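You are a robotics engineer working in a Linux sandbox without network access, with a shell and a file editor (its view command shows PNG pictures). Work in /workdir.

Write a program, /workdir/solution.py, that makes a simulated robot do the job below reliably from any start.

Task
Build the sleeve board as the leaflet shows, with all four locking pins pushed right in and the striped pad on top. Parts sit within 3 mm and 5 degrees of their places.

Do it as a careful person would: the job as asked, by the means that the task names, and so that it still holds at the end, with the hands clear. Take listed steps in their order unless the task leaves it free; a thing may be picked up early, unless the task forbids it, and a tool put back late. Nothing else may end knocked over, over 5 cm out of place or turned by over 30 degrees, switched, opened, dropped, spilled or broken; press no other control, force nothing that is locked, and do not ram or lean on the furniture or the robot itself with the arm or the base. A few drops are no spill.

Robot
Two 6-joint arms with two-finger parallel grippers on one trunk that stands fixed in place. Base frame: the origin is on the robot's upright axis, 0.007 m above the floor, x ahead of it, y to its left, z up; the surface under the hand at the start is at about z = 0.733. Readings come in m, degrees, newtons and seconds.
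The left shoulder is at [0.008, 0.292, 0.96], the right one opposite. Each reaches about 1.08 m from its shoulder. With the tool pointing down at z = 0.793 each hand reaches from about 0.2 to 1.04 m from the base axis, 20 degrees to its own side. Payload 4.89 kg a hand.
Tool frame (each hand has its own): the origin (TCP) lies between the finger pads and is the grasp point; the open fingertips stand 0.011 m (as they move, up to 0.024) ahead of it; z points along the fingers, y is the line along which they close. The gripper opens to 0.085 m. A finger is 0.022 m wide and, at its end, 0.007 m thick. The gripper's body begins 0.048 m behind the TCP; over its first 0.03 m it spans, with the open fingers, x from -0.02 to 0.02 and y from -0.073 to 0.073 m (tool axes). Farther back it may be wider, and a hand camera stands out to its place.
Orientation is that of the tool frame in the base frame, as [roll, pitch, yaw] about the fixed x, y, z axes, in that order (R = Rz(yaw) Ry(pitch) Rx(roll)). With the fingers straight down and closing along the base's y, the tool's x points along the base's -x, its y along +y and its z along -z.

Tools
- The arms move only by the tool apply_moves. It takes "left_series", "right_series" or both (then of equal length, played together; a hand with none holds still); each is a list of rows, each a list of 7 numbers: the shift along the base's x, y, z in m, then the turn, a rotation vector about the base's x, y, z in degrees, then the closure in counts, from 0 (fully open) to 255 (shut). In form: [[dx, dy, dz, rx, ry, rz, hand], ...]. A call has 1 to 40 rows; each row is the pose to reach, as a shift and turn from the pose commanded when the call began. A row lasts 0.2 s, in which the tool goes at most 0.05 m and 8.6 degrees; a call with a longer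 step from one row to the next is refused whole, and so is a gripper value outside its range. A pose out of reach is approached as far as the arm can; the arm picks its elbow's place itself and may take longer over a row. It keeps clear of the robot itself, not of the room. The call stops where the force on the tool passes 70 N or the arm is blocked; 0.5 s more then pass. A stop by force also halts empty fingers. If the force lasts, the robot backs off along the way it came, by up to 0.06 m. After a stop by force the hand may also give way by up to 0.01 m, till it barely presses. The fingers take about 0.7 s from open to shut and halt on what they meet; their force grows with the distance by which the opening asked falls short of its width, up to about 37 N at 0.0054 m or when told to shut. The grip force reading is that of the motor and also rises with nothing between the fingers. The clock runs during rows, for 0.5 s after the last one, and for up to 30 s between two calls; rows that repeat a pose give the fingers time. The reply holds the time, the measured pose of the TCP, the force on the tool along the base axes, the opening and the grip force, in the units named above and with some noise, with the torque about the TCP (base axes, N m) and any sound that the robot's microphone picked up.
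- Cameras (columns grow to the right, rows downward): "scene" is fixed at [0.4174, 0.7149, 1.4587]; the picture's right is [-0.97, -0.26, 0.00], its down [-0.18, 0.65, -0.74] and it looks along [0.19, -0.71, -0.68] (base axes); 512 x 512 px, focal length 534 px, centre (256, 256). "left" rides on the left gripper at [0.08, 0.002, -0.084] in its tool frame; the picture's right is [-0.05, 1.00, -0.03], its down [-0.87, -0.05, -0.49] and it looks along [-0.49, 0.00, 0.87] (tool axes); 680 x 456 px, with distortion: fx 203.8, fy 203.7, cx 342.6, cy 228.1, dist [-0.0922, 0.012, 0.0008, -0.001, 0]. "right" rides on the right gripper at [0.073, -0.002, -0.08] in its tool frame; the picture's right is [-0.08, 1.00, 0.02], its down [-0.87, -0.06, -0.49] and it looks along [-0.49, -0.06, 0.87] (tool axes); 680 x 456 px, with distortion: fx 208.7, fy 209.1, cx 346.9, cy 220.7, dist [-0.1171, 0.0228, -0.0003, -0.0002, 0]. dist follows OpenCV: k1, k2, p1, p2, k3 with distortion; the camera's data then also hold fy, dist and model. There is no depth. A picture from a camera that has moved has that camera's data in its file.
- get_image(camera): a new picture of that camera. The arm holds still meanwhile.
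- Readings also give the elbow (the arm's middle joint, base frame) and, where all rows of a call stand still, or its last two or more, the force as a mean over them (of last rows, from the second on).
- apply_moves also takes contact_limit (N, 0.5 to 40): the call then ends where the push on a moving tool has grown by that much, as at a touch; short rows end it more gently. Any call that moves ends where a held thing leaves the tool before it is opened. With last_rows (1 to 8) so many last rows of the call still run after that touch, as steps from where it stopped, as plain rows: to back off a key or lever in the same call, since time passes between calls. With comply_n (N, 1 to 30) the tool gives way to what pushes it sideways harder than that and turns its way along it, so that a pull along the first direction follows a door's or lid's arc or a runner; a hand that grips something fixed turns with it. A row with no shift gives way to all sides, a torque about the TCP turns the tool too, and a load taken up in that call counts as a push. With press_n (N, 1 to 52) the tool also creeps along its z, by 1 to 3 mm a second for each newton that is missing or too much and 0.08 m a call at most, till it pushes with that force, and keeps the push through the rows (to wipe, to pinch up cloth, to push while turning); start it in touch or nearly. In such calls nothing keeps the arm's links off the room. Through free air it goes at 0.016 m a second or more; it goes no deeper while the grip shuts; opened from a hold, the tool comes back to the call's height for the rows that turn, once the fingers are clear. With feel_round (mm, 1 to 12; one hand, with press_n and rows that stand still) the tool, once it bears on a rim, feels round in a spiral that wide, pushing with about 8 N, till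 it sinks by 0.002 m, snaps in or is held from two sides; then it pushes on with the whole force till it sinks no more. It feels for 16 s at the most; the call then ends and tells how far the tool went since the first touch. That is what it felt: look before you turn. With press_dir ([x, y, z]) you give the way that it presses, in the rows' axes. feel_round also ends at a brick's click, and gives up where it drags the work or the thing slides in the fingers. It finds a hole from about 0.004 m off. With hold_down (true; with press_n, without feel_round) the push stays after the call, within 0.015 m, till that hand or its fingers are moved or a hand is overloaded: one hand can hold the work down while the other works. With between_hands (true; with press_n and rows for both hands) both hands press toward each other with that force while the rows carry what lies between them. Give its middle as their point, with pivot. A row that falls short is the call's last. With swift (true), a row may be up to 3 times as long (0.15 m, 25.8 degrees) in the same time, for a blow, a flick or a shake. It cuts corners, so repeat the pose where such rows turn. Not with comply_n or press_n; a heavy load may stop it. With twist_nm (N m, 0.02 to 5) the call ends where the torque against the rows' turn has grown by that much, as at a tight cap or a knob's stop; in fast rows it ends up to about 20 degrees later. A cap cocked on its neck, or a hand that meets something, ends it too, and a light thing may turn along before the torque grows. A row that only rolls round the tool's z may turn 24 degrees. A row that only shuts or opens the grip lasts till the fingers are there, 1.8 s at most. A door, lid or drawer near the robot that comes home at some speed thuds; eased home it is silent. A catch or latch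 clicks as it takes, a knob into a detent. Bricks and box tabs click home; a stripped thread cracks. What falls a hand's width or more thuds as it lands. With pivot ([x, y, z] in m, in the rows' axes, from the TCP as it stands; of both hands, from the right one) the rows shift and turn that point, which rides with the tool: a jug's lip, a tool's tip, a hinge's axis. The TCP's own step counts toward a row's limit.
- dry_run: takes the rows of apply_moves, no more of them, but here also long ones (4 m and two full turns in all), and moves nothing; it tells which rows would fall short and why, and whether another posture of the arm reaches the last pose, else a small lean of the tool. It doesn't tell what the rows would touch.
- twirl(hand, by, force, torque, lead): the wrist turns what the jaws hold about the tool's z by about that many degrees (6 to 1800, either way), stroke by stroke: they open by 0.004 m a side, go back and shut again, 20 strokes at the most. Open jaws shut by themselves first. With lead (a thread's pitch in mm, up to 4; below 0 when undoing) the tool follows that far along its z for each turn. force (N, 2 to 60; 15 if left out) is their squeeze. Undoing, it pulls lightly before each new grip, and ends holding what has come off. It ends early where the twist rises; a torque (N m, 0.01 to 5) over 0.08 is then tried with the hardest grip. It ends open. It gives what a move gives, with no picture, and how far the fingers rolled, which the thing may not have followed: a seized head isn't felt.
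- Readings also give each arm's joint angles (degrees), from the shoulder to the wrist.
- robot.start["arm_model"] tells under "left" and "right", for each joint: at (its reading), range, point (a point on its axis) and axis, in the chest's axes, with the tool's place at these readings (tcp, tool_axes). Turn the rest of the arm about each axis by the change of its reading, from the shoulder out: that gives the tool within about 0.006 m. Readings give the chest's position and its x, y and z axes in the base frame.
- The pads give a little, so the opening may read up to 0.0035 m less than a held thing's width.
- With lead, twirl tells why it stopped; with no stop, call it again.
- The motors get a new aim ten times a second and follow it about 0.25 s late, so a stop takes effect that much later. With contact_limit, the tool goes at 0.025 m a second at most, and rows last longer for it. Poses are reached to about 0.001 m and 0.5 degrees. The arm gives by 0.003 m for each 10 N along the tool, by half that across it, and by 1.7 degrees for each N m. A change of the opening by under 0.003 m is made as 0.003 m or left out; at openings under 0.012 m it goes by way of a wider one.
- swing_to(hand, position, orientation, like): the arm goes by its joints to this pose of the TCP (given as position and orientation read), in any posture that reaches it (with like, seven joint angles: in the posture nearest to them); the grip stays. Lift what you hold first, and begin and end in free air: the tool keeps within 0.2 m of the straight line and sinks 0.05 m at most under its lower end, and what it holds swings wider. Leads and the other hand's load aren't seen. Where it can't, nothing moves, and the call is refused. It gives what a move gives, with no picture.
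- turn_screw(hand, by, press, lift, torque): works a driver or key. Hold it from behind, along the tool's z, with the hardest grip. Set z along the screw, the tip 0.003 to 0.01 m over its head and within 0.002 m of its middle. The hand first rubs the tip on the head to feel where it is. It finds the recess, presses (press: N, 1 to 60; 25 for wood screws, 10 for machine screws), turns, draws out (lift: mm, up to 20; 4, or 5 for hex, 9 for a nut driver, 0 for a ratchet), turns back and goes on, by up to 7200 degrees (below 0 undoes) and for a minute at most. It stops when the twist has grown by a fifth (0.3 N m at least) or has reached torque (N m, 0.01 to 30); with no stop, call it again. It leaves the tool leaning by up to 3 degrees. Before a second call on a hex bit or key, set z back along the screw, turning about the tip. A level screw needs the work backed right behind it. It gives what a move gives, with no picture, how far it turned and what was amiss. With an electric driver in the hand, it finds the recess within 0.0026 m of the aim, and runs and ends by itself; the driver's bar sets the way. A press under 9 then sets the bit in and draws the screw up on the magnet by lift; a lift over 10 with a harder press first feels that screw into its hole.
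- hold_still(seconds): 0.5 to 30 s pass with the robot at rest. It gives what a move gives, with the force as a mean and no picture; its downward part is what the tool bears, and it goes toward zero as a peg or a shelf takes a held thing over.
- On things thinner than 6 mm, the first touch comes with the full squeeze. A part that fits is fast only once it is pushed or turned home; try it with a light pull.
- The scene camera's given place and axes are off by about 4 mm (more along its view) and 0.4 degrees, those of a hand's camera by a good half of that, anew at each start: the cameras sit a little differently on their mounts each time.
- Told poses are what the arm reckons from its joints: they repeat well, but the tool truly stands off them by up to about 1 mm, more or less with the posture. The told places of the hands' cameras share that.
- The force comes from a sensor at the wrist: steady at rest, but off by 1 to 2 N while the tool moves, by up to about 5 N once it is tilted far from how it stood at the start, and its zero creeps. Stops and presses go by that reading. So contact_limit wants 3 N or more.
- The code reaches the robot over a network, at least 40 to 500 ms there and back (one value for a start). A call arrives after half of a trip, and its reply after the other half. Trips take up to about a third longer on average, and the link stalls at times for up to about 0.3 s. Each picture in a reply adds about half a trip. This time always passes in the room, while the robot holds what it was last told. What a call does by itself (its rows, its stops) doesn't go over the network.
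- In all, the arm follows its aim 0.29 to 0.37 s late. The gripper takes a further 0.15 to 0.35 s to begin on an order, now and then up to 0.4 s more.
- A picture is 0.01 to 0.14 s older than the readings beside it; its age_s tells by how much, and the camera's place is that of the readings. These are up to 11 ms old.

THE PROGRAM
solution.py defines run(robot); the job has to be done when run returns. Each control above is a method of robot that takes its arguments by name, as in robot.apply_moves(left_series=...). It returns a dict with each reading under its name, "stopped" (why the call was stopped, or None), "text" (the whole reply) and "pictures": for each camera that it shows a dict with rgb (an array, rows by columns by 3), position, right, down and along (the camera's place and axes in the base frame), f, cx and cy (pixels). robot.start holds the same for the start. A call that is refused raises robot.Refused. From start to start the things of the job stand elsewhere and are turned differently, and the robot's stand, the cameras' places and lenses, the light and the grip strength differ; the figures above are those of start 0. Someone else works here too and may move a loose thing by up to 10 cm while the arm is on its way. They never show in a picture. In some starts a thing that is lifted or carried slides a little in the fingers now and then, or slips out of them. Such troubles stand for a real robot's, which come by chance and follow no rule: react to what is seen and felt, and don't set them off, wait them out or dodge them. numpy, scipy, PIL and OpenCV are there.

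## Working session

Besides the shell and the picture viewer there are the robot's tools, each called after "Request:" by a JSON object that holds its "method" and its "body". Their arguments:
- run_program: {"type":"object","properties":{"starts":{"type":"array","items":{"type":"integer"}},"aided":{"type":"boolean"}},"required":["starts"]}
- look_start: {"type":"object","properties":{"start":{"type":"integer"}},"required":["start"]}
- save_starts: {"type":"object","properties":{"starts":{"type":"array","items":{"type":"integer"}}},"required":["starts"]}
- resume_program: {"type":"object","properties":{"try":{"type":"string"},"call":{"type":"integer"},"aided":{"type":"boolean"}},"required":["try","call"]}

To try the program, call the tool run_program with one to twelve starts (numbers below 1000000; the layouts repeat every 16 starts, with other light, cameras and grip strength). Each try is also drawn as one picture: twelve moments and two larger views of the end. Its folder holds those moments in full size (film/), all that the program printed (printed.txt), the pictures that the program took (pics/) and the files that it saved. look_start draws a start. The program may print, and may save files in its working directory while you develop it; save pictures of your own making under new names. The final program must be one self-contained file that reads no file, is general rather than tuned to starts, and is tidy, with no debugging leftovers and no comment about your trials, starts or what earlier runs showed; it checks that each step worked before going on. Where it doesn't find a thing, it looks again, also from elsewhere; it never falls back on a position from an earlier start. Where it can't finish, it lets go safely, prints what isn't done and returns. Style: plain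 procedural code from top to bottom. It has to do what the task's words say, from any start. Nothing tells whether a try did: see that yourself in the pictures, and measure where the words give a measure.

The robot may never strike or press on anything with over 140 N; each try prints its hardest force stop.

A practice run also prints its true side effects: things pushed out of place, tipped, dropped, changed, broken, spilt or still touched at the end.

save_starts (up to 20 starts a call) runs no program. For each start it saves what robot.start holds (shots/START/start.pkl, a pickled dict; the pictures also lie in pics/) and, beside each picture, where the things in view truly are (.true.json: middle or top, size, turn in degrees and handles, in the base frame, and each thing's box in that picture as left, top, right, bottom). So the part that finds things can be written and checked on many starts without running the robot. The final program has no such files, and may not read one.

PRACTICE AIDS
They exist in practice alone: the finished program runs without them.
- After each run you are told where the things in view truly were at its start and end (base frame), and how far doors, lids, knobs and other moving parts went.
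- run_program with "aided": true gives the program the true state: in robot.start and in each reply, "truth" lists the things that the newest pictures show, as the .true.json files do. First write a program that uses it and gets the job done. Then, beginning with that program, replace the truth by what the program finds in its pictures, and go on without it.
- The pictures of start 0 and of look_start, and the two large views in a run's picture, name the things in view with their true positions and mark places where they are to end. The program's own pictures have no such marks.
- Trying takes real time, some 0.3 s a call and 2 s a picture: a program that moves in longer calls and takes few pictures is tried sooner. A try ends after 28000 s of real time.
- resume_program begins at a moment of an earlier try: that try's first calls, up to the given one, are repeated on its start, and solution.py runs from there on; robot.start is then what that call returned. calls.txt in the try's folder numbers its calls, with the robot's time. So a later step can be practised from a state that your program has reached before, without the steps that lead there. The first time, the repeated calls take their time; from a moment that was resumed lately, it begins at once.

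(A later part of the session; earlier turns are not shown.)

```bash
cd /workdir; cat src/30_arms.py src/50_find.py
```

```text
# ---------------------------------------------------------------- the arms

UPPER_ARM, FOREARM, WRIST_SIDE, WRIST_AHEAD, TOOL_LENGTH = 0.425, 0.392, 0.134, 0.100, 0.242
JOINT_LOW = np.array([-160, -80, 12, -60, 15, -171])
JOINT_HIGH = np.array([160, 108, 158, 267, 165, 171])
LINK_RADII = np.repeat([0.062, 0.052, 0.056, 0.056, 0.050], 6)
FULL_OPENING = 0.085
HAND_EXTRAS = [box((0.060, 0.112), (-0.022, 0.022), (-0.135, -0.074)),
               box((-0.064, -0.035), (-0.022, 0.022), (-0.135, -0.085))]
TRUNK_FRONT, TRUNK_TOP = 0.16, 0.80
OWN_SPACE = np.array([(-0.5, -0.64, 0), (0.95, 0.64, 0)])
UNSEEN_BEHIND, UNSEEN_ASIDE, UNSEEN_HEIGHT = 0.40, 0.35, 0.52
DOWN = np.diag([-1.0, 1.0, -1.0])


def side_of(hand):
    return 1 if hand == "left" else -1


def other_hand(hand):
    return HANDS[hand == "left"]


def nearest_hands(job, spot):
    return sorted(HANDS, key=lambda hand: np.linalg.norm(job["shoulder"][hand] - spot))


def tool_pose(job, hand):
    reading = job["reading"]
    return frame(reading[hand + "_position"],
                 Rotation.from_euler("xyz", reading[hand + "_orientation"], degrees=True).as_matrix())


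def tool_force(job, hand):
    return np.array(job["reading"][hand + "_force"])


def opening(job, hand):
    return job["reading"][hand + "_width"]


def pointing(yaw=0.0, lean=0.0):
    """Fingers down, leaning ahead (away from the camera) by lean, then turned by yaw."""
    return turn(Z, yaw) @ turn(Y, -lean) @ DOWN


def posture(job, hand, T):
    """Joint angles and link end points that bring the tool to T; None if it is out of reach."""
    mirror = np.array([1.0, -side_of(hand), 1.0])
    tool_x, tool_z = T[:3, 0] * mirror, T[:3, 2] * mirror
    wrist = (T[:3, 3] - job["shoulder"][hand]) * mirror - TOOL_LENGTH * tool_z
    spread = np.hypot(wrist[0], wrist[1])
    if spread < 1.5 * WRIST_SIDE:
        return None
    azimuth = np.arctan2(wrist[1], wrist[0]) - np.arcsin(WRIST_SIDE / spread)
    ahead = np.array([np.cos(azimuth), np.sin(azimuth), 0])
    across = np.array([-ahead[1], ahead[0], 0])
    pitch = np.arctan2(tool_z @ ahead, -tool_z[2])
    link = np.cos(pitch) * ahead + np.sin(pitch) * Z
    knuckle = wrist - WRIST_AHEAD * link - WRIST_SIDE * across
    bend = (knuckle @ knuckle - UPPER_ARM ** 2 - FOREARM ** 2) / (2 * UPPER_ARM * FOREARM)
    if abs(bend) > 1:
        return None
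    bend = np.arccos(bend)
    lift = (np.arctan2(knuckle @ ahead, knuckle[2])
            - np.arctan2(FOREARM * np.sin(bend), UPPER_ARM + FOREARM * np.cos(bend)))
    roll = np.arctan2(mirror[1] * (T[:3, 1] * mirror) @ link, -tool_x @ link)
    joints = np.degrees([azimuth, lift, bend, lift + bend + pitch,
                         np.arccos(np.clip(tool_z @ across, -1, 1)), roll])
    if (joints < JOINT_LOW).any() or (joints > JOINT_HIGH).any():
        return None
    elbow = UPPER_ARM * (np.sin(lift) * ahead + np.cos(lift) * Z)
    offset = WRIST_SIDE * across
    links = [(offset, elbow + offset), (elbow, knuckle), (knuckle, knuckle + offset),
             (knuckle + offset, wrist), (wrist, wrist + 0.07 * tool_z)]
    return joints, np.array(links) * mirror + job["shoulder"][hand]


def fingertip(width):
    """How far the fingertips stand ahead of the TCP at this opening."""
    return np.sqrt(0.057 ** 2 - (width / 2 - 0.006) ** 2) - 0.0328


def hand_pieces(width):
    """The fingers (first two), their links and the gripper's body as boxes in the tool frame."""
    tip, y = fingertip(width), width / 2

    def taper(half, near, near_z, far, far_z):
        return np.stack([box((-half, half), near, (near_z,)), box((-half, half), far, (far_z,))],
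                        1).reshape(8, 3)

    finger = [taper(0.011, (y, y + 0.015), tip - 0.038, (y, y + 0.008), tip),
              taper(0.014, (y + 0.006, y + 0.032), tip - 0.066, (y + 0.002, y + 0.022), tip - 0.036),
              taper(0.020, (0.006, y + 0.030), -0.090, (y + 0.002, y + 0.022), tip - 0.040)]
    return ([piece * (1, side, 1) for piece in finger for side in (-1, 1)]
            + [box((-0.020, 0.020), (-0.030, 0.030), (-0.075, -0.047)),
               box((-0.039, 0.039), (-0.043, 0.043), (-0.170, -0.072))])


def arm_pieces(job, hand):
    """Convex pieces in the base frame that cover an arm as it stands."""
    T = tool_pose(job, hand)
    reached = posture(job, hand, T)
    ball = unit(box(*[(-1, 0, 1)] * 3))
    return ([place(T, piece) for piece in hand_pieces(opening(job, hand)) + HAND_EXTRAS]
            + [np.vstack([end + radius * ball for end in link])
               for link, radius in zip(reached[1] if reached else (), LINK_RADII[::6])])


# ---------------------------------------------------------------- finding things

AREA = np.array([[0.18, -0.85], [1.25, 0.85]])
MAP_CELL = 0.005
COLOUR = dict(pad="stripes", pin="red")
ON_ITS_SIDE = turn(X, 90)
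LIES = dict(base=[np.eye(3)], arm=[np.eye(3)], pad=[np.eye(3)], holder=[np.eye(3)], rest=[np.eye(3)],
            post=[np.eye(3), ON_ITS_SIDE, turn(Y, 90)],
            knee=[turn(Y, 13.7), turn(Y, -5), ON_ITS_SIDE, turn(Y, -90), turn(Y, 90)],
            pin=[turn(Y, 95.4)], dowel=[np.eye(3), turn(Y, 90)])


def grid(cell, z):
    xs, ys = (np.arange(low, high, cell) for low, high in AREA.T)
    return np.stack(np.meshgrid(xs, ys, [z], indexing="ij"), -1)[:, :, 0]


def to_map(points):
    return (np.asarray(points)[..., 1::-1] - AREA[0, ::-1]) / MAP_CELL


def silhouette(job, view, thing, pieces=slice(None)):
    T = inverse(camera_pose(job, view)) @ thing["T"]
    return outline_mask(view, [place(T, piece * job["scale"])
                               for piece in SHAPES[thing["kind"]]["pieces"][pieces]]) > 0


def unexplained(job, view):
    """The pixels that show neither the fingers nor a thing that is already found."""
    covered = np.zeros(view["free"].shape, np.uint8)
    for thing in job["things"].values():
        covered |= silhouette(job, view, thing)
    return (view["free"] > 0) & (cv2.dilate(covered, np.ones((3, 3), np.uint8)) == 0)


def votes(job, views, masks, colour, points):
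    """The share of the views that show this colour at each point, and how well it is seen."""
    agreed, seen = np.zeros((2,) + points.shape[:-1], np.float32)
    for view, mask in zip(views, masks):
        distance = np.linalg.norm(points - view["told"][:3, 3], axis=-1)
        near = distance < 0.65
        pixels, shown = project(job, view, points[near])
        weight = shown * pixel_values(mask, pixels) * (0.4 / np.maximum(distance[near], 0.2)) ** 2
        seen[near] += weight
        agreed[near] += weight * pixel_values(view["colours"][colour], pixels)
    return agreed / (seen + 0.1), seen


def distance_to(job, thing, points):
    """A lower bound of each point's distance from the thing; below 0 inside it."""
    local = place(inverse(thing["T"]), points) / job["scale"]
    shape = SHAPES[thing["kind"]]
    distance = np.maximum(shape["corners"].min(0) - local, local - shape["corners"].max(0)).max(-1)
    near = distance < 0.05
    distance[near] = np.min([(local[near] @ solid[:, :3].T + solid[:, 3]).max(-1)
                             for solid in shape["solids"]], 0)
    return distance * job["scale"]


def corners_of(job, thing):
    return place(thing["T"], SHAPES[thing["kind"]]["corners"] * job["scale"])


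def middle_of(job, name):
    corners = corners_of(job, job["things"][name])
    return (corners.min(0) + corners.max(0)) / 2


def lose(job, name):
    """Forgets a part's pose, but for the spot near which to look for it."""
    job["lost"][name] = middle_of(job, name)
    del job["things"][name]


def work(job):
    """The parts that are put together so far, the uppermost wooden board first."""
    return sorted(job["built"], key=lambda name: name != "arm")


def beds(job, kind, cells, on_things):
    """Where a thing may lie: (height over the table, its turn, the cells of that surface)."""
    found = [(0.003 * (kind == "base"), lie, on_map(job["bare" if kind == "dowel" else "top"], cells))
             for lie in LIES[kind]]
    for thing in job["things"].values():
        top = corners_of(job, thing)[:, 2].max()
        if thing["kind"] == "rest" and kind == "pin":
            over = distance_to(job, thing, cells + Z * (job["table"] + 0.002)) < 0.01
            found = [(level, lie, area & ~over) for level, lie, area in found]
            found.append((REST_LEDGE * job["scale"], turn(Y, 90), over))
        elif on_things and thing["kind"] not in ("pin", "dowel"):
            over = distance_to(job, thing, cells + Z * (top - 0.005)) < 0.3 * SHAPES[kind]["radius"]
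            found += [(top - job["table"], lie, over) for lie in LIES[kind]]
    return found


def guesses(job, views, kind, on_things=False):
    """Rough poses at which blobs of the right colour and cross-section lie."""
    shape, colour = SHAPES[kind], COLOUR.get(kind, "wood")
    body = (shape["pieces"][0] if kind == "pin" else shape["corners"]) * job["scale"]
    cell = 0.004 if np.ptp(body, axis=0).max() > 0.05 else 0.002
    masks = [view["free"] > 0 if kind == "pin" else unexplained(job, view) for view in views]
    found = []
    for level, lie, area in beds(job, kind, grid(cell, 0), on_things):
        low, high = (body @ lie.T).min(0), (body @ lie.T).max(0)
        lying = frame(np.r_[-(low + high)[:2] / 2, job["table"] + level - low[2]], lie)
        tall = high[2] - low[2]
        heights = job["table"] + level + tall * np.array([0.35, 0.75] if tall > 0.05 else [0.7])
        half = int(np.linalg.norm((high - low)[:2]) / 2 / cell) + 5
        steps = np.arange(-half, half + 1) * cell
        layers = []
        for z in heights:
            spots = box(steps, steps, (z,)).reshape(len(steps), len(steps), 3)
            gap = distance_to(job, dict(kind=kind, T=lying), spots)
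            if cell < 0.004:
                gap = np.linalg.norm(spots[..., :2], axis=2) - (high - low)[:2].mean() / 2
            inner, outer = gap < 0, (gap > cell) & (gap < 3.5 * cell)
            layers.append((votes(job, views, masks, colour, grid(cell, z))[0] ** 2,
                           (inner / inner.sum() - outer / outer.sum()).astype(np.float32)))
        yaws = np.arange(0, 360, 360 if cell < 0.004 else 3 if half > 30 else 8)
        best, best_yaw = np.zeros((2,) + layers[0][0].shape, np.float32)
        for yaw in yaws:
            spin = cv2.getRotationMatrix2D((half, half), float(yaw), 1)
            score = sum(cv2.filter2D(layer, -1, cv2.warpAffine(pattern, spin, pattern.shape))
                        for layer, pattern in layers) / len(layers)
            best_yaw[score > best] = yaw
            best = np.maximum(best, score)
        best *= area
        peaks = np.argwhere((best == ndimage.maximum_filter(best, 9)) & (best > 0.15))
        for i, j in sorted(peaks, key=lambda at: -best[tuple(at)])[:6]:
            spot = np.r_[AREA[0] + cell * np.array([i, j]), 0]
            found.append((best[i, j], frame(spot, turn(Z, best_yaw[i, j])), lying))
    found.sort(key=lambda guess: -guess[0])
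    return [guess for guess in found[:14] if guess[0] > 0.6 * found[0][0]]


def edge_scores(job, views, kind, poses, blur=0.7):
    """For each pose, roughly how well the shape's edges match those in the views."""
    shape, poses = SHAPES[kind], np.array(poses)
    some = slice(None, None, 1 + shape["sharp"].sum() // 200)
    local = shape["points"][some] * job["scale"]
    axes = poses[:, :3, :3].transpose(0, 2, 1)
    points, along = local @ axes + poses[:, None, :3, 3], shape["along"][some] @ axes
    total, count = np.zeros((2, len(poses)))
    for view in views:
        eyes = (axes @ (camera_pose(job, view)[:3, 3] - poses[:, :3, 3])[..., None])[..., 0]
        front1, front2 = (eyes @ shape[n][some].T > (local * shape[n][some]).sum(1) for n in ("n1", "n2"))
        facing = np.nonzero((front1 != front2) | (front1 & shape["sharp"][some]))
        pixels, shown = project(job, view, points[facing])
        u, v = unit(project(job, view, points[facing] + 1e-4 * along[facing])[0] - pixels).T
        edges = view["pad_edges" if kind == "pad" else "edges"][blur]
        match = (pixel_values(edges, pixels) * np.c_[v * v - u * u, -2 * u * v]).sum(1)
        total += np.bincount(facing[0], match * shown, len(poses))
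        count += np.bincount(facing[0], shown, len(poses))
    return total / np.maximum(count, 0.8 * np.median(count) + 1)


def search(job, views, group, tries=120):
    """Brings a group near the best match of its first thing, from farther off than a fit can."""
    thing, pivot = job["things"][group["names"][0]], group["pivot"]
    chance = np.random.default_rng(0)
    kept = np.zeros((1, 6))
    for width, blur in ((1.0, 3), (0.4, 3), (0.2, 1.5), (0.08, 1.5), (0.04, 0.7)):
        steps = kept[chance.integers(len(kept), size=tries)]
        steps = np.r_[kept, steps + width * group["spread"] * chance.normal(size=steps.shape)]
        changes = np.tile(np.eye(4), (len(steps), 1, 1))
        changes[:, :3, 3], changes[:, :3, :3] = steps[:, :3], Rotation.from_rotvec(steps[:, 3:]).as_matrix()
        changes = pivot @ changes @ inverse(pivot)
        order = np.argsort(-edge_scores(job, views, thing["kind"], changes @ thing["T"], blur))
        kept = steps[order[:tries // 20]]
    move_things(job, group["names"], changes[order[0]])


def likeness(job, views, *names, coloured_share=0.7):
    """How well edges and colours in the views agree with the poses of these things, from 0 to 1."""
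    edged, coloured = [], []
    for view, name in itertools.product(views, names):
        thing = job["things"][name]
        shiny = thing["kind"] == "pin"
        points, along = visible_edges(job, view, name)
        if len(points):
            offsets, contrast = edge_offsets(view, *edge_normals(job, view, points, along), 3)
            edged += list((abs(offsets) < 1 + shiny) & (contrast > 7))
            shown = silhouette(job, view, thing, slice(1 if shiny else None)) & (view["free"] > 0)
            coloured += list(view["colours"][COLOUR.get(thing["kind"], "wood")][shown][::3])
    return sum(edged) / max(len(edged), 10) * min(1.0, (sum(coloured) + 1) / (coloured_share * len(coloured) + 1))


def sharpness(job, views, name):
    """How strong and how near the views' edges are along those of a thing, from 0 to 1."""
    marks = []
    for view in views:
        points, along = visible_edges(job, view, name)
        if len(points):
            offsets, contrast = edge_offsets(view, *edge_normals(job, view, points, along), 1.5)
            marks += list(np.exp(-offsets ** 2 / 3) * np.clip((contrast - 1.5 * view["grain"]) / 8, 0, 1))
    return sum(marks) / max(len(marks), 22)


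def refit(job, views, group):
    """Fits a group to the views, with a search if need be; leaves it as it was if they don't show it."""
    thing = job["things"][group["names"][0]]
    before, tried = thing["T"], []
    for wide in (False, True):
        if wide:
            search(job, views, group)
        fit(job, views, [dict(group, pivot=thing["T"] @ inverse(before) @ group["pivot"])])
        tried.append((likeness(job, views, *group["names"], coloured_share=0.3) - 0.05 * wide, thing["T"]))
        move_things(job, group["names"], before @ inverse(thing["T"]))
        if tried[-1][0] > 0.85:
            break
    quality, T = max(tried, key=lambda result: result[0])
    say('   refit', group['names'][0], len(views), [round(t[0], 2) for t in tried], diff(before, T))  # DEV
    if quality > 0.55:
        move_things(job, group["names"], T @ inverse(before))
    return quality > 0.55


def fit_pad_ends(job, views):
    """Shifts the pad along its length to where its ends match best, since a stripe can pass for an end."""
    pad = job["things"]["pad"]
    start, tried = pad["T"], []
    for shift in np.arange(-0.012, 0.013, 0.003):
        pad["T"] = start @ frame(shift * X)
        fit(job, views, [freedom(["pad"], pad["T"], (0.002, 0.0005, 0.002), 0.5)], (4, 3, 2, 2))
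        tried.append((sharpness(job, views, "pad") - abs(shift), pad["T"]))
    pad["T"] = max(tried, key=lambda result: result[0])[1]


def refit_held(job, views, hand):
    """Fits the part in a hand, where it may have slid or swivelled; tells whether the views show it."""
    name, tool = job["load"][hand][0], tool_pose(job, hand)
    thing, pads = job["things"][name], tool @ frame((0, 0, 0.012))
    expected, tried = thing["T"], []
    sliding, twisting = ((0.004, 0.0003, 0.004), (0.4, 7, 0.4)), ((0.01, 0.001, 0.005), (4, 15, 7))
    starts = [(0, 0, sliding), (0.03, 0, sliding), (0.1, 0, twisting)]
    for doubt, swivel, play_room in starts + [(0.04, -16, sliding), (0.04, 16, sliding)] * (name in PINS):
        thing["T"] = pads @ frame(R=turn(Y, swivel)) @ inverse(pads) @ expected
        if doubt:
            search(job, views, freedom([name], pads, *play_room))
        fit(job, views, [freedom([name], thing["T"] @ inverse(expected) @ pads, *play_room)],
            (4, 3, 2, 2) if doubt else (6, 4, 3, 2, 2))
        if likeness(job, views, name, coloured_share=0) > 0.55:
            tried.append((sharpness(job, views, name) - doubt * (1 + 2 * (name in DOWELS)), thing["T"]))
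    thing["T"] = max(tried, key=lambda result: result[0], default=(0, expected))[1]
    if tried and name == "pad":
        fit_pad_ends(job, views)
    say('   held', name, len(views), np.array([t[0] for t in tried]) * 100, diff(expected, thing["T"]))  # DEV
    return bool(tried)


def views_of(job, views, thing, count=4):
    """The nearest views that show a thing; a small one mustn't be hidden behind others in them."""
    small = thing["kind"] in ("pin", "dowel")
    points = place(thing["T"], SHAPES[thing["kind"]]["pieces"][0] * job["scale"] * small)
    others = [other for other in job["things"].values() if small and other is not thing and other["kind"] != "rest"]
    showing = []
    for view in views:
        eye, shown = view["told"][:3, 3], project(job, view, points)[1]
        for other in others:
            shown &= ~hidden_by(job, other, eye, points)
        if shown.mean() > 0.7:
            showing.append((np.linalg.norm(eye - points[0]), view))
    return [view for _, view in sorted(showing, key=lambda option: option[0])[:count]]


def overlaps(job, thing):
    """Whether a thing at this pose would lie inside another one."""
    shape = SHAPES[thing["kind"]]
    core = place(thing["T"], [shape["pieces"][0].mean(0) * job["scale"]])
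    edges = place(thing["T"], shape["points"] * job["scale"])
    return any(distance_to(job, other, core)[0] < 0 or (name in job["built"] and distance_to(job, other, edges).min() < -0.004)
               for name, other in job["things"].items() if other is not thing)


def merges(job, views, thing):
    """Whether the wood's colour goes on past a thing's outline, so that it is but the corner of something else."""
    beyond = []
    for view in views:
        inner, outer = (ndimage.maximum_filter(silhouette(job, view, thing), size) for size in (7, 13))
        beyond += list(view["colours"]["wood"][outer & ~inner & unexplained(job, view)])
    return sum(beyond) > 0.2 * len(beyond)


def let_lean(job, views, name):
    """Tilts a part against the things next to it, where that suits the views better than lying level."""
    thing = job["things"][name]
    shape, level = SHAPES[thing["kind"]], thing["T"]
    size = np.ptp(shape["corners"], axis=0)
    tilts = np.minimum(np.degrees(0.035 / np.sqrt(size @ size - size ** 2)), 15)
    pivot = frame(shape["pieces"][0].mean(0) * job["scale"])
    tried = [(sharpness(job, views, name) + 0.07, level)]
    for rise in (0, 0.01, 0.025) if room_for_thing(job, name, level) < 0.01 else ():
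        thing["T"] = shifted(level, rise * Z)
        search(job, views, freedom([name], thing["T"] @ pivot, 0.003 + 0.02 * size.max(), tilts), 400)
        fit(job, views, [freedom([name], thing["T"] @ pivot, 0.005, 5)], (4, 3, 2, 2))
        room = min(room_for_thing(job, name, thing["T"]), corners_of(job, thing)[:, 2].min() - job["table"])
        if abs(room) < 0.004:
            tried.append((sharpness(job, views, name), thing["T"]))
    thing["T"] = max(tried, key=lambda result: result[0])[1]


def guesses_on_top(job, views, kind):
    """Rough poses on top of the flat things, where a wooden part shows by its edges alone."""
    plain = []
    for view in views:
        known = np.zeros(view["free"].shape, np.uint8)
        for name in job["things"]:
            u, v = np.rint(project(job, view, visible_edges(job, view, name)[0])[0]).astype(int).T
            known[v, u] = 1
        plain.append(dict(view, edges={1.5: view["edges"][1.5] * (cv2.dilate(known, np.ones((7, 7))) == 0)[..., None]}))
    found, chance = [], np.random.default_rng(0)
    for name, lie in itertools.product(job["things"].keys() & {"base", "arm", "holder", "rest"}, LIES[kind]):
        support = job["things"][name]
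        top = corners_of(job, support)[:, 2].max()
        cells = grid(0.002, top - 0.004)
        cells = chance.choice(cells[distance_to(job, support, cells) < 0], 12000) * (1, 1, 0)
        spots = np.array([frame(cell, turn(Z, chance.uniform(0, 360))) for cell in cells])
        body = SHAPES[kind]["corners"] * job["scale"] @ lie.T
        lying = frame(np.r_[-body.mean(0)[:2], top - body[:, 2].min()], lie)
        scores = np.concatenate([edge_scores(job, views_of(job, plain, support, 7), kind, some @ lying, 1.5)
                                 for some in np.split(spots, 12)])
        for _ in range(3):
            found.append((0.3, spots[scores.argmax()], lying))
            scores[np.linalg.norm(cells - cells[scores.argmax()], axis=1) < 0.012] = 0
    return found


def best_match(job, views, name, guessed, fallen):
    """The thing at the guessed pose that suits the views best once it is fitted; None if none does."""
    kind = name.split()[0]
    long, small = SHAPES[kind]["radius"] > 0.15, kind in ("pin", "dowel")
    best = (0.6, None)
    for score, spot, lying in guessed:
        close = views_of(job, views, dict(kind=kind, T=spot @ lying), 3 + fallen)
        if best[0] > 1 + 0.7 * fallen or len(close) < 1 + small:
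            continue
        yaws = np.arange(0, 360, {"pin": 3, "dowel": 45, "post": 360}.get(kind, 180))
        poses = [spot @ frame(R=turn(Z, yaw)) @ lying for yaw in yaws]
        for T in [poses[edge_scores(job, close, kind, poses, 1.5).argmax()]] if small else poses:
            thing = job["things"][name] = dict(kind=kind, T=T)
            search(job, close, freedom([name], spot, (0.002, 0.002, 0) if small else (0.015, 0.008, 0),
                                       (0, 0, 2 if long else 10)))
            fit(job, close, [resting(job, [name])], (4, 3, 2))
            if fallen and kind != "dowel":
                let_lean(job, close, name)
            quality = likeness(job, close, name) + 0.5 * (score - 0.4)
            if fallen and quality > 0.6:
                quality += sharpness(job, close, name)
            if quality > best[0] and not overlaps(job, thing) and not (kind == "dowel" and merges(job, close, thing)):
                best = (quality, thing)
            del job["things"][name]
    return best[1]


def find(job, views, name, fallen=False):
    """Looks for a thing anywhere in the views; enters it in the job's things if it is there.

    A fallen part may also lie on other things or lean on them."""
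    kind = name.split()[0]
    job["things"].pop(name, None)
    thing = best_match(job, views, name, guesses(job, views, kind, fallen and kind != "dowel"), fallen)
    if not thing and fallen and len(views) > 3 and kind in ("post", "knee", "dowel"):
        thing = best_match(job, views, name, guesses_on_top(job, views, kind), fallen)
    if thing:
        job["things"][name] = thing
        if fallen: say('   found', name, len(views), middle_of(job, name) * 1000, thing['T'][2, :3] * 57.3)  # DEV
    return bool(thing)


def behind_front_edge(bare):
    """The cells behind the straight line along which most columns of the map begin."""
    rows, columns = np.indices(bare.shape)
    first = bare & (bare.cumsum(0) == 1) & (rows > 4)
    lines = []
    for slope in np.arange(-0.3, 0.3, 0.01):
        offsets = rows[first] - slope * columns[first]
        support = (abs(offsets[:, None] - offsets) < 1.5).sum(1)
        lines += [(support[i], offsets[i], slope) for i in np.argsort(-support)[:1]]
    _, offset, slope = max(lines, default=(0, 0, 0))
    return rows >= offset + slope * columns


def map_table(job, views):
    """Maps the bare table, its outline, and a bound on the height of what else stands there."""
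    cells = grid(MAP_CELL, job["table"])
    share, seen = votes(job, views, [unexplained(job, view) for view in views], "table", cells)
    bare = (share > 0.3) | job["bare"]
    for thing in job["things"].values():
        bare |= distance_to(job, thing, cells + 0.012 * Z) < 0.015
    bare = ndimage.binary_opening(ndimage.binary_closing(bare, iterations=2), iterations=2)
    patches, _ = ndimage.label(bare)
    job["bare"] = patches == 1 + np.bincount(patches.ravel(), minlength=2)[1:].argmax()
    job["bare"] &= behind_front_edge(job["bare"])
    job["front"] = AREA[0, 0] + MAP_CELL * np.argmax(job["bare"].mean(1) > 0.25)
    job["top"] = covered_by(cells[job["bare"]]) if job["bare"].any() else job["bare"]
    rows = np.arange(len(bare))[:, None]
    last_bare = np.maximum.accumulate(rows * job["bare"])
    job["clutter"] = np.clip(1.4 * (MAP_CELL * (rows - last_bare) - 0.008), 0, 0.28) * (last_bare > 0)


def on_map(layer, points):
    return pixel_values(layer, to_map(points))


def covered_by(points):
    """The cells of the map that lie between these points."""
    outline = cv2.convexHull(np.rint(to_map(points)).astype(np.int32))
    return cv2.fillConvexPoly(np.zeros(grid(MAP_CELL, 0).shape[:2], np.uint8), outline, 1) > 0


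def find_base(job, views):
    """Finds the table's height, the kit's scale and the base board, which the rest builds on."""
    masks = [view["free"] > 0 for view in views]
    heights = job["table"] + np.arange(-0.03, 0.031, 0.003)
    discord = []
    for z in heights:
        share, seen = votes(job, views, masks, "table", grid(0.006, z + BOARD / 2))
        wood = votes(job, views, masks, "wood", grid(0.006, z + BOARD / 2))[0]
        discord.append((share * wood * seen).sum() / seen.sum())
    job["table"] = heights[np.argmin(discord)]
    map_table(job, views)
    tried = []
    for job["scale"] in np.arange(0.88, 1.13, 0.04):
        tried += [(score, job["scale"]) for score, _, _ in guesses(job, views, "base")]
    job["scale"] = max(tried, default=(0, 1.0))[1]
    for _, spot, lying in guesses(job, views, "base")[:2]:
        before = {key: copy.deepcopy(job[key]) for key in ("scale", "table", "mount")}
        job["things"]["base"] = base = dict(kind="base", T=spot @ lying)
        search(job, views, freedom(["base"], spot, (0.01, 0.005, 0), (0, 0, 2)))
        fit(job, views, [resting(job, ["base"])], (10, 8, 6, 4), calibrate=True)
        poses = [base["T"], base["T"] @ frame(R=turn(Z, 180))]
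        base["T"] = poses[edge_scores(job, views, "base", poses).argmax()]
        fit(job, views, [resting(job, ["base"])], (4, 3, 2), calibrate=True)
        if likeness(job, views, "base") > 0.65:
            return True
        job.update(before, things={})
    return False
```

```bash
cd /workdir; cat src/60_moves.py src/70_survey.py
```

```text
# ---------------------------------------------------------------- moving

@functools.cache
def hand_points(millimetres):
    """Points all over the hand, its camera and its cable box, at this opening."""
    pieces = hand_pieces(millimetres / 1000) + HAND_EXTRAS
    blend = box(*[np.linspace(0, 1, 4)] * 3)
    weights = np.prod(abs(blend[:, None] - box((0, 1), (0, 1), (0, 1))), axis=2)
    return np.vstack([weights @ piece for piece in pieces])


def link_points(links):
    return (links[:, :1] + np.linspace(0, 1, 6)[:, None] * (links[:, 1:] - links[:, :1])).reshape(-1, 3)


def arm_points(job, hand, T, width):
    """Balls, as middles and radii, that make up an arm with its tool at T."""
    reached = posture(job, hand, T)
    points = place(T, hand_points(round(width * 1000))[::3])
    if not reached:
        return points, np.zeros(len(points))
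    return np.vstack([points, link_points(reached[1])]), np.r_[np.zeros(len(points)), LINK_RADII]


def room_around(job, points, ignore, radii=0.0):
    """The least distance of the points from the table's clutter and from the things."""
    clutter = on_map(job["clutter"], points)
    room = np.where(clutter > 0, 0.6 * (points[:, 2] - job["table"] - clutter) - radii, 1).min()
    room = min(room, (np.maximum(points[:, 0] - TRUNK_FRONT, points[:, 2] - TRUNK_TOP) - radii).min() - 0.005,
               (np.minimum(points - job["bounds"][0], job["bounds"][1] - points)[:, :2].min(1) - radii).min())
    low, high = points.min(0), points.max(0)
    for name, thing in job["things"].items():
        middle = thing["T"][:3, 3]
        near = np.linalg.norm(middle - middle.clip(low, high)) < SHAPES[thing["kind"]]["radius"] + 0.05
        if near and name not in ignore:
            grazing = 0.0022 * (name == "rest")
            room = min(room, (distance_to(job, thing, points) - radii).min() + grazing)
    return room


def room_between_arms(job, hand, T, width, other_T, other_width):
    a, a_radii = arm_points(job, hand, T, width)
    b, b_radii = arm_points(job, other_hand(hand), other_T, other_width)
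    return (cdist(a, b) - a_radii[:, None] - b_radii).min()


def room_behind(job, links):
    """The forearm's room from the space behind and beside the shoulders, where unseen furniture may stand."""
    x, y, z = links[6:].T
    gaps = np.c_[x - job["front"] + UNSEEN_BEHIND, UNSEEN_ASIDE - abs(y), z - job["table"] - UNSEEN_HEIGHT]
    return (np.linalg.norm(gaps.clip(0), axis=1) - LINK_RADII[6:]).min() - 0.012


def room_for_hand(job, hand, T, width, ignore=()):
    """How much room hand and arm have at this pose; -1 if it is out of reach."""
    reached = posture(job, hand, T)
    if not reached:
        return -1
    points, links = place(T, hand_points(round(width * 1000))), link_points(reached[1])
    lowest = min(points[:, 2].min(), (links[:, 2] - LINK_RADII).min() - 0.01)
    room = min(lowest - job["table"], room_behind(job, links))
    if room < -0.003:
        return room
    return min(room, room_around(job, points, ignore), room_around(job, links, ignore, LINK_RADII + 0.005))


def room_for_thing(job, name, T, ignore=()):
    points = place(T, SHAPES[job["things"][name]["kind"]]["points"][::2] * job["scale"])
    return room_around(job, points, (name, *ignore))


def room_for_load(job, name, T):
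    """How much room a carried part has, with more needed below it in case it slides down in the fingers."""
    lowest = corners_of(job, dict(job["things"][name], T=T))[:, 2].min() - job["table"]
    as_held, slid = (min(room_for_thing(job, name, shifted(T, -sag * Z)), lowest - sag) for sag in (0, 0.015))
    return min(as_held, max(slid, 0.3 * as_held))


def leg(start, goal, whole_turns=0, pace=1.0, turn_rate=7.8):
    """Poses from start to goal, two to a row, with a gentle start and end."""
    quaternion = Rotation.from_matrix(goal[:3, :3] @ start[:3, :3].T).as_quat(canonical=True)
    yaw = 2 * np.degrees(np.arctan2(quaternion[2], quaternion[3])) + 360 * whole_turns
    tip = rotvec(turn(Z, -yaw) @ goal[:3, :3] @ start[:3, :3].T)
    way = goal[:3, 3] - start[:3, 3]
    rows = max(np.linalg.norm(way) / 0.046, np.hypot(yaw, np.linalg.norm(tip)) / turn_rate) / pace
    count = 2 * int(np.ceil(rows + 1))
    speeds = np.minimum(np.minimum(np.arange(count), np.arange(count)[::-1]) + 1, 3)
    return [frame(start[:3, 3] + t * way, turn(Z, t * yaw) @ turn(tip, t) @ start[:3, :3])
            for t in np.cumsum(speeds) / speeds.sum()]


def followable(job, hand, poses):
    postures = [posture(job, hand, T) for T in poses]
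    return all(postures) and abs(np.diff([joints for joints, _ in postures], axis=0)).max() < 40


def room_on_way(job, hand, T, width, load=None, alone=False):
    """How much room an arm and its load (name, pose in the hand) have, also from the other arm unless alone."""
    rooms, other = [room_for_hand(job, hand, T, width, load[:1] if load else ())], other_hand(hand)
    other_state = tool_pose(job, other), opening(job, other)
    if load:
        rooms.append(room_for_load(job, load[0], T @ load[1]))
    if not alone:
        rooms.append(room_between_arms(job, hand, T, width, *other_state))
    if load and not alone:
        points, radii = arm_points(job, other, *other_state)
        rooms.append((distance_to(job, dict(job["things"][load[0]], T=T @ load[1]), points) - radii).min() - 0.01)
    return min(rooms)


def arch(job, hand, room, start, goal, widths, speeds):
    """The lowest clear way up from start, across, and down to goal; None if there is none."""
    def raised(T, height, reach, most):
        out = (T[:3, 3] - job["shoulder"][hand]) * (1, 1, 0)
        return shifted(T, Z * max(height - T[2, 3], 0) + np.clip(reach - np.linalg.norm(out), -most, most) * unit(out))

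    ends = [(T[:3, 3], room(T, width) - 0.002) for T, width in ((start, widths[0]), (goal, max(widths)))]

    def clear(poses, i):
        margin = min([0.015] + [free + 0.1 * np.linalg.norm(poses[i][:3, 3] - p) for p, free in ends])
        return room(poses[i], widths[0] if i < 0.6 * len(poses) else max(widths)) > margin

    heights = [0, *(max(start[2, 3], goal[2, 3]) + np.array([0, 0.04, 0.09, 0.15, 0.22]))]
    detours = ((0.5, 0), (0.5, 0.05), (0.5, 0.12), (1, 0.08), (0, 0.08), (0.45, 0.2))
    for detour, height, turns in itertools.product(detours, heights, (0, 1, -1)):
        up, over = raised(start, height, *detour), raised(goal, height, *detour)
        poses = []
        for a, b, whole in ((start, up, 0), (up, over, turns), (over, goal, 0)):
            if a is up or not np.allclose(a, b):
                poses += leg(a, b, whole, *speeds)
        scattered = sorted(range(len(poses)), key=lambda i: 2 * i % 5)
        if followable(job, hand, poses) and all(clear(poses, i) for i in scattered):
            return poses
    return None


def way_out(room, T, width):
    """A pose in the open that can be reached straight from T; T itself if that isn't cramped."""
    def merit(step):
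        rooms = np.minimum([room(shifted(T, share * step), width) for share in (0.1, 0.25, 0.5, 0.75, 1)], 0.016)
        return 3 * rooms.min() + rooms[-1] - 0.01 * np.linalg.norm(step)

    if room(T, width) > 0.015:
        return T
    ways = unit([*box((-1, 0, 1), (-1, 0, 1), (0, 1)), -T[:3, 2]])
    return shifted(T, max([*(0.03 * ways), *(0.11 * ways)], key=merit))


def route(job, hand, start, goal, widths, load=None, alone=False):
    """A clear way to the goal, or to where a straight last step leads to it; the fingers go from one width to the other."""
    room = functools.partial(room_on_way, job, hand, load=load, alone=alone)
    speeds = (0.7, 4 if load[0] in ("arm", "pad") else 7.8) if load else ()
    poses = room(goal, max(widths)) > 0 and arch(job, hand, room, start, goal, widths, speeds)
    if not poses and room(goal, widths[1]) > -0.001:
        out, back = way_out(room, start, widths[0]), way_out(room, goal, widths[1])
        poses = (out is not start or back is not goal) and arch(job, hand, room, out, back, widths, speeds)
        poses = poses and leg(start, out, pace=0.5) + poses
    return poses


def closure(width):
    return float(np.clip(255 * (1 - width / FULL_OPENING), 0, 255))


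def play(job, hand, poses, width=None, **options):
    """Sends the poses as rows, the last third with the fingers at width; tells why it stopped, if so."""
    closures = np.full(len(poses), float(job["closure"][hand]))
    if width is not None:
        closures[2 * len(poses) // 3:] = closure(width)
    for first in range(0, len(poses), 40):
        aim, batch = job["aim"][hand], poses[first:first + 40]
        rows = [[*(T[:3, 3] - aim[:3, 3]), *rotvec(T[:3, :3] @ aim[:3, :3].T), fingers]
                for T, fingers in zip(batch, closures[first:])]
        job["reading"] = job["robot"].apply_moves(**{hand + "_series": np.array(rows).tolist()}, **options)
        job["closure"][hand] = rows[-1][6]
        stopped, now = job["reading"]["stopped"], tool_pose(job, hand)
        astray = apart(batch[-1], now)[0] > 0.002 and np.linalg.norm(tool_force(job, hand)) < 5
        job["aim"][hand] = now if stopped or astray or "press_n" in options else batch[-1]
        if hand in job["load"]:
            name, in_hand = job["load"][hand]
            job["things"][name]["T"] = now @ in_hand
            if opening(job, hand) < 0.003 or "left the tool" in (stopped or ""):
                del job["load"][hand]
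                lose(job, name)
                raise Setback(f"{name} slipped out of the fingers")
        if stopped:
            break
    return stopped


def set_opening(job, hand, width):
    play(job, hand, [job["aim"][hand]], width)


def go_straight(job, hand, goal, pace=0.5, **options):
    return play(job, hand, leg(job["aim"][hand], goal, pace=pace)[1::2] + [goal], **options)


def go(job, hand, goal, width=None):
    """Moves to the goal by a clear way and sets the fingers to width as it arrives; tells if it got there."""
    widths = opening(job, hand), opening(job, hand) if width is None else width
    poses = route(job, hand, job["aim"][hand], goal, widths, job["load"].get(hand))
    if not poses and hand not in job["load"]:
        home = homes(job, hand, [tool_pose(job, other_hand(hand))])[0][1]
        onward = route(job, hand, home, goal, widths)
        poses = onward and route(job, hand, job["aim"][hand], home, widths)
        poses = poses and poses + onward
    if not poses or play(job, hand, poses[1::2] + poses[-1:], width):
        return False
    if apart(poses[-1], goal)[0] > 0.001:
        go_straight(job, hand, goal, contact_limit=8)
    job["aim"][hand] = between(job["aim"][hand], tool_pose(job, hand), 0.5)
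    return apart(tool_pose(job, hand), goal)[0] < 0.005


def homes(job, hand, other_poses):
    """Poses in which a hand is out of the way, with their room from the other hand's poses; the best first."""
    poses = [frame((x, side_of(hand) * y, job["table"] + z), pointing())
             for x, y, z in ((0.43, 0.42, 0.39), (0.54, 0.46, 0.40), (0.36, 0.46, 0.60), (0.68, 0.46, 0.45))]
    rooms = [min([0.06] + [room_between_arms(job, hand, home, FULL_OPENING, T, FULL_OPENING) for T in other_poses])
             for home in poses]
    return sorted(zip(rooms, poses), key=lambda option: -option[0])


def park(job, hand, other_poses=(), width=None):
    return any((apart(tool_pose(job, hand), home)[0] < 0.03 and width is None) or go(job, hand, home, width)
               for _, home in homes(job, hand, other_poses))


def make_way(job, hand, poses=()):
    """Sends the other arm home, clear of these poses of this hand, which goes first if it is in the way."""
    other, poses = other_hand(hand), [*poses, tool_pose(job, hand)]
    if other not in job["load"] and not park(job, other, poses) and park(job, hand):
        park(job, other, poses)


def go_past(job, hand, goal, width=None):
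    """Like go, but sends the other arm home and sets the fingers beforehand if it has to."""
    other = other_hand(hand)
    if room_between_arms(job, hand, goal, FULL_OPENING, tool_pose(job, other), opening(job, other)) < 0.05:
        make_way(job, hand, [goal])
    if go(job, hand, goal, width):
        return
    make_way(job, hand, [goal])
    set_opening(job, hand, width)
    if not go(job, hand, goal):
        job["hindered"].append(hand)
        raise Setback(f"the {hand} hand found no way")


def push(job, hand, way, limit):
    """Moves slowly along the way till the push has grown by the limit; tells whether it has."""
    shares = np.linspace(0, 1, 2 + int(np.linalg.norm(way) / 0.002))[1:]
    return bool(play(job, hand, [shifted(job["aim"][hand], share * way) for share in shares], contact_limit=limit))


def press(job, hand, direction, force, rows, **options):
    play(job, hand, [job["aim"][hand]] * rows, press_n=force, press_dir=unit(direction).tolist(), **options)


def ease_off(job, hand):
    """Backs off till the tool hardly presses."""
    for _ in range(4):
        force = tool_force(job, hand)
        if np.linalg.norm(force) > 6:
            go_straight(job, hand, shifted(job["aim"][hand], force * (0.00015, 0.00015, 0.0004)))
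            job["aim"][hand] = tool_pose(job, hand)


def straight_down(job, hand):
    """The direction in which to press so that the arm, as it gives, pushes straight down."""
    return -Z - 0.11 * unit((tool_pose(job, hand)[:3, 3] - job["shoulder"][hand]) * (1, 1, 0))


# ---------------------------------------------------------------- looking round

CAMERA_PLACE, CAMERA_AIM = np.array([0.078, 0, -0.083]), unit([-0.3, 0, 0.954])


def viewpoint(target, distance, yaw, lean):
    """The tool pose whose camera has the target in the clear part of its picture."""
    R = pointing(yaw, lean)
    return frame(target - R @ (CAMERA_PLACE + distance * CAMERA_AIM), R)


def in_sight(job, hand, eye, target, ignore):
    """Whether neither the other arm nor a thing stands between this hand's camera and the target."""
    distances = np.arange(0.02, np.linalg.norm(eye - target), 0.008)
    line = target + distances[:, None] * unit(eye - target)
    other = other_hand(hand)
    points, radii = arm_points(job, other, tool_pose(job, other), opening(job, other))
    return room_around(job, line, ignore, np.minimum(0.15 * distances, 0.012)) > 0 and (cdist(line, points) - radii).min() > 0.01


def viewpoints(job, hand, target, distance, sides=(), ignore=()):
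    """Poses that show the target, best from one of these sides and near where the hand is."""
    options = []
    for yaw, lean, farther in itertools.product(range(0, 360, 20), (-10, 10, 30, 45), (0, 0.06, 0.14)):
        T = viewpoint(target, distance + farther, yaw, lean)
        shift, angle = apart(tool_pose(job, hand), T)
        askew = min((angle_between(place(T, CAMERA_PLACE) - target, side) for side in sides), default=0)
        options.append((askew + 150 * farther + 20 * shift + 0.1 * angle, T))
    other = other_hand(hand)
    for _, T in sorted(options, key=lambda option: option[0]):
        if (posture(job, hand, T) and in_sight(job, hand, place(T, CAMERA_PLACE), target, ignore)
                and room_between_arms(job, hand, T, FULL_OPENING, tool_pose(job, other), opening(job, other)) > 0.04):
            yield T


def look_from(job, hand, poses, count=99):
    """Views from the first so many of these poses that the hand can get to."""
    views = []
    for T in itertools.islice((T for T in poses if room_for_hand(job, hand, T, FULL_OPENING) > 0.02), 10):
        if go(job, hand, T, FULL_OPENING):
            views.append(take_view(job, hand))
            if len(views) == count:
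                break
    return views


def sweep(job, hand, variant=0):
    """Views of this hand's half of the table from above; each variant looks from other places."""
    make_way(job, hand)
    side, poses = side_of(hand), []
    for ahead, aside, yaw in ((0.12, 0.10, -10), (0.34, 0.13, -35), (0.36, 0.42, 20), (0.16, 0.42, -50), (0.04, 0.3, 0)):
        x = job["front"] + ahead + 0.05 * np.sin(2.0 * variant)
        y = side * (aside + 0.06 * np.sin(4.0 * variant))
        spot = (np.clip(x, 0.33, 0.85), y, job["table"] + 0.30)
        leaning = [frame(spot, pointing(side * yaw + 50 * np.sin(variant), lean)) for lean in (0, 10, 20, -10, -20)]
        poses += [T for T in leaning if room_for_hand(job, hand, T, FULL_OPENING) > 0.02][:1]
    return look_from(job, hand, poses)


def calibration_views(job, hand):
    """Views of the base board's nearer half from well different sides."""
    make_way(job, hand)
    ends = place(job["things"]["base"]["T"], [(-0.09, 0, BASE_TOP), (0.09, 0, BASE_TOP)])
    target = max(ends, key=lambda end: side_of(hand) * end[1])
    views = []
    for yaw, leans in ((0, (35, 25)), (80, (-35, -25, -10)), (20, (-10, 0, 10)), (-80, (35, 25, 10))):
        poses = [viewpoint(target, distance, side_of(hand) * yaw, lean)
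                 for lean in leans for distance in (0.24, 0.30, 0.36)]
        views += look_from(job, hand, [T for T in poses if T[2, 3] > job["table"] + 0.17], 1)
    return views


def survey(job):
    """Finds the table and all parts, and calibrates the hands' cameras on them."""
    job.update(things={}, tints={}, bare=False)
    views = [take_view(job, hand) for hand in HANDS]
    map_table(job, views)
    job["clutter"] *= 0
    for variant in range(3):
        views += sweep(job, "right", variant) + sweep(job, "left", variant)
        if find_base(job, views):
            break
    else:
        raise Setback("the base board is nowhere to be seen")
    for name in ("holder", "arm", "rest", "post"):
        find(job, views, name)
    views += calibration_views(job, "left") + calibration_views(job, "right")
    for spans in ((10, 8, 6, 4), (3, 2, 2)):
        trusted = [name for name in job["things"] if name == "base" or likeness(job, views, name) > 0.65]
        fit(job, views, [resting(job, [name]) for name in trusted], spans, calibrate=True)
        fit(job, views, [resting(job, [name]) for name in job["things"]], (4, 3))
    job["calibrated"] = set(HANDS)
    for view in views:
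        interpret(job, view)
    names = ("holder", "arm", "rest", "pad", "knee", "post", *PINS, *DOWELS)
    for variant in range(3):
        views += sweep(job, "right", variant) + sweep(job, "left", variant) if variant else []
        for name in names:
            if name not in job["things"] or likeness(job, views, name) < 0.7:
                find(job, views, name)
        job["bare"] = False
        map_table(job, views)
        if job["things"].keys() >= set(names):
            break
    corners = np.vstack([corners_of(job, thing) for thing in job["things"].values()])
    reach = np.vstack([OWN_SPACE, corners + (0.28, 0.21, 0), corners - (0, 0.21, 0)])
    job["bounds"] = reach.min(0), reach.max(0)
    job["workplace"] = covered_by(np.vstack([corners + step for step in (0.04 * X, -X, 0.04 * Y, -0.04 * Y)]))
    return True


def free_hands_of(job):
    return [hand for hand in HANDS if hand not in job["load"]]


def views_round(job, spot):
    """Views of a spot on the table from three sides."""
    spot = np.r_[spot[:2], job["table"] + 0.02]
    hand = next(hand for hand in nearest_hands(job, spot) if hand not in job["load"])
    make_way(job, hand)
    views = []
    for yaw in (70, 180, 290):
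        poses = viewpoints(job, hand, spot, 0.27, [turn(Z, yaw) @ (X + 1.5 * Z)], list(job["things"]))
        views += look_from(job, hand, (T for T in poses if T[2, 3] > job["table"] + 0.17), 1)
    return views


def more_views(job, spot):
    """Ever wider sets of views: round the spot, if there is one, then all over the table."""
    views = []
    if spot is not None:
        views += views_round(job, spot)
        yield views
    for variant in range(3):
        yield views + [view for hand in free_hands_of(job) for view in sweep(job, hand, variant)]


def refresh(job, views):
    """Brings up to date the things that these views show to have moved."""
    refit(job, views, resting(job, work(job)))
    for name, thing in list(job["things"].items()):
        close = views_of(job, views, thing)
        if name not in job["built"] and len(close) > 1 and likeness(job, close, name) < 0.5:
            find(job, views, name, fallen=True)
            job["things"].setdefault(name, thing)
            say('   refreshed', name, diff(thing['T'], job['things'][name]['T'])); _check(job, name)  # DEV


def look_for(job, name):
    """Finds a part anew."""
    for views in more_views(job, job["lost"].get(name)):
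        refresh(job, views)
        if find(job, views, name, fallen=True):
            _check(job, name)  # DEV
            return map_table(job, views)
    raise Setback(f"{name} is nowhere to be seen")


def look_for_work(job):
    """Finds the base board anew, with all that is built on it."""
    built = {name: job["things"][name] for name in job["built"]}
    for views in more_views(job, built["base"]["T"][:3, 3]):
        for name in built:
            del job["things"][name]
        found = find(job, views, "base") and job["things"]["base"]["T"]
        job["things"].update(built)
        for yaw in (0, 180) if found is not False else ():
            move_things(job, built, found @ frame(R=turn(Z, yaw)) @ inverse(built["base"]["T"]))
            if refit(job, views, resting(job, work(job))) and likeness(job, views, *built) > 0.7:
                return
    raise Setback("the base board is nowhere to be seen")
```

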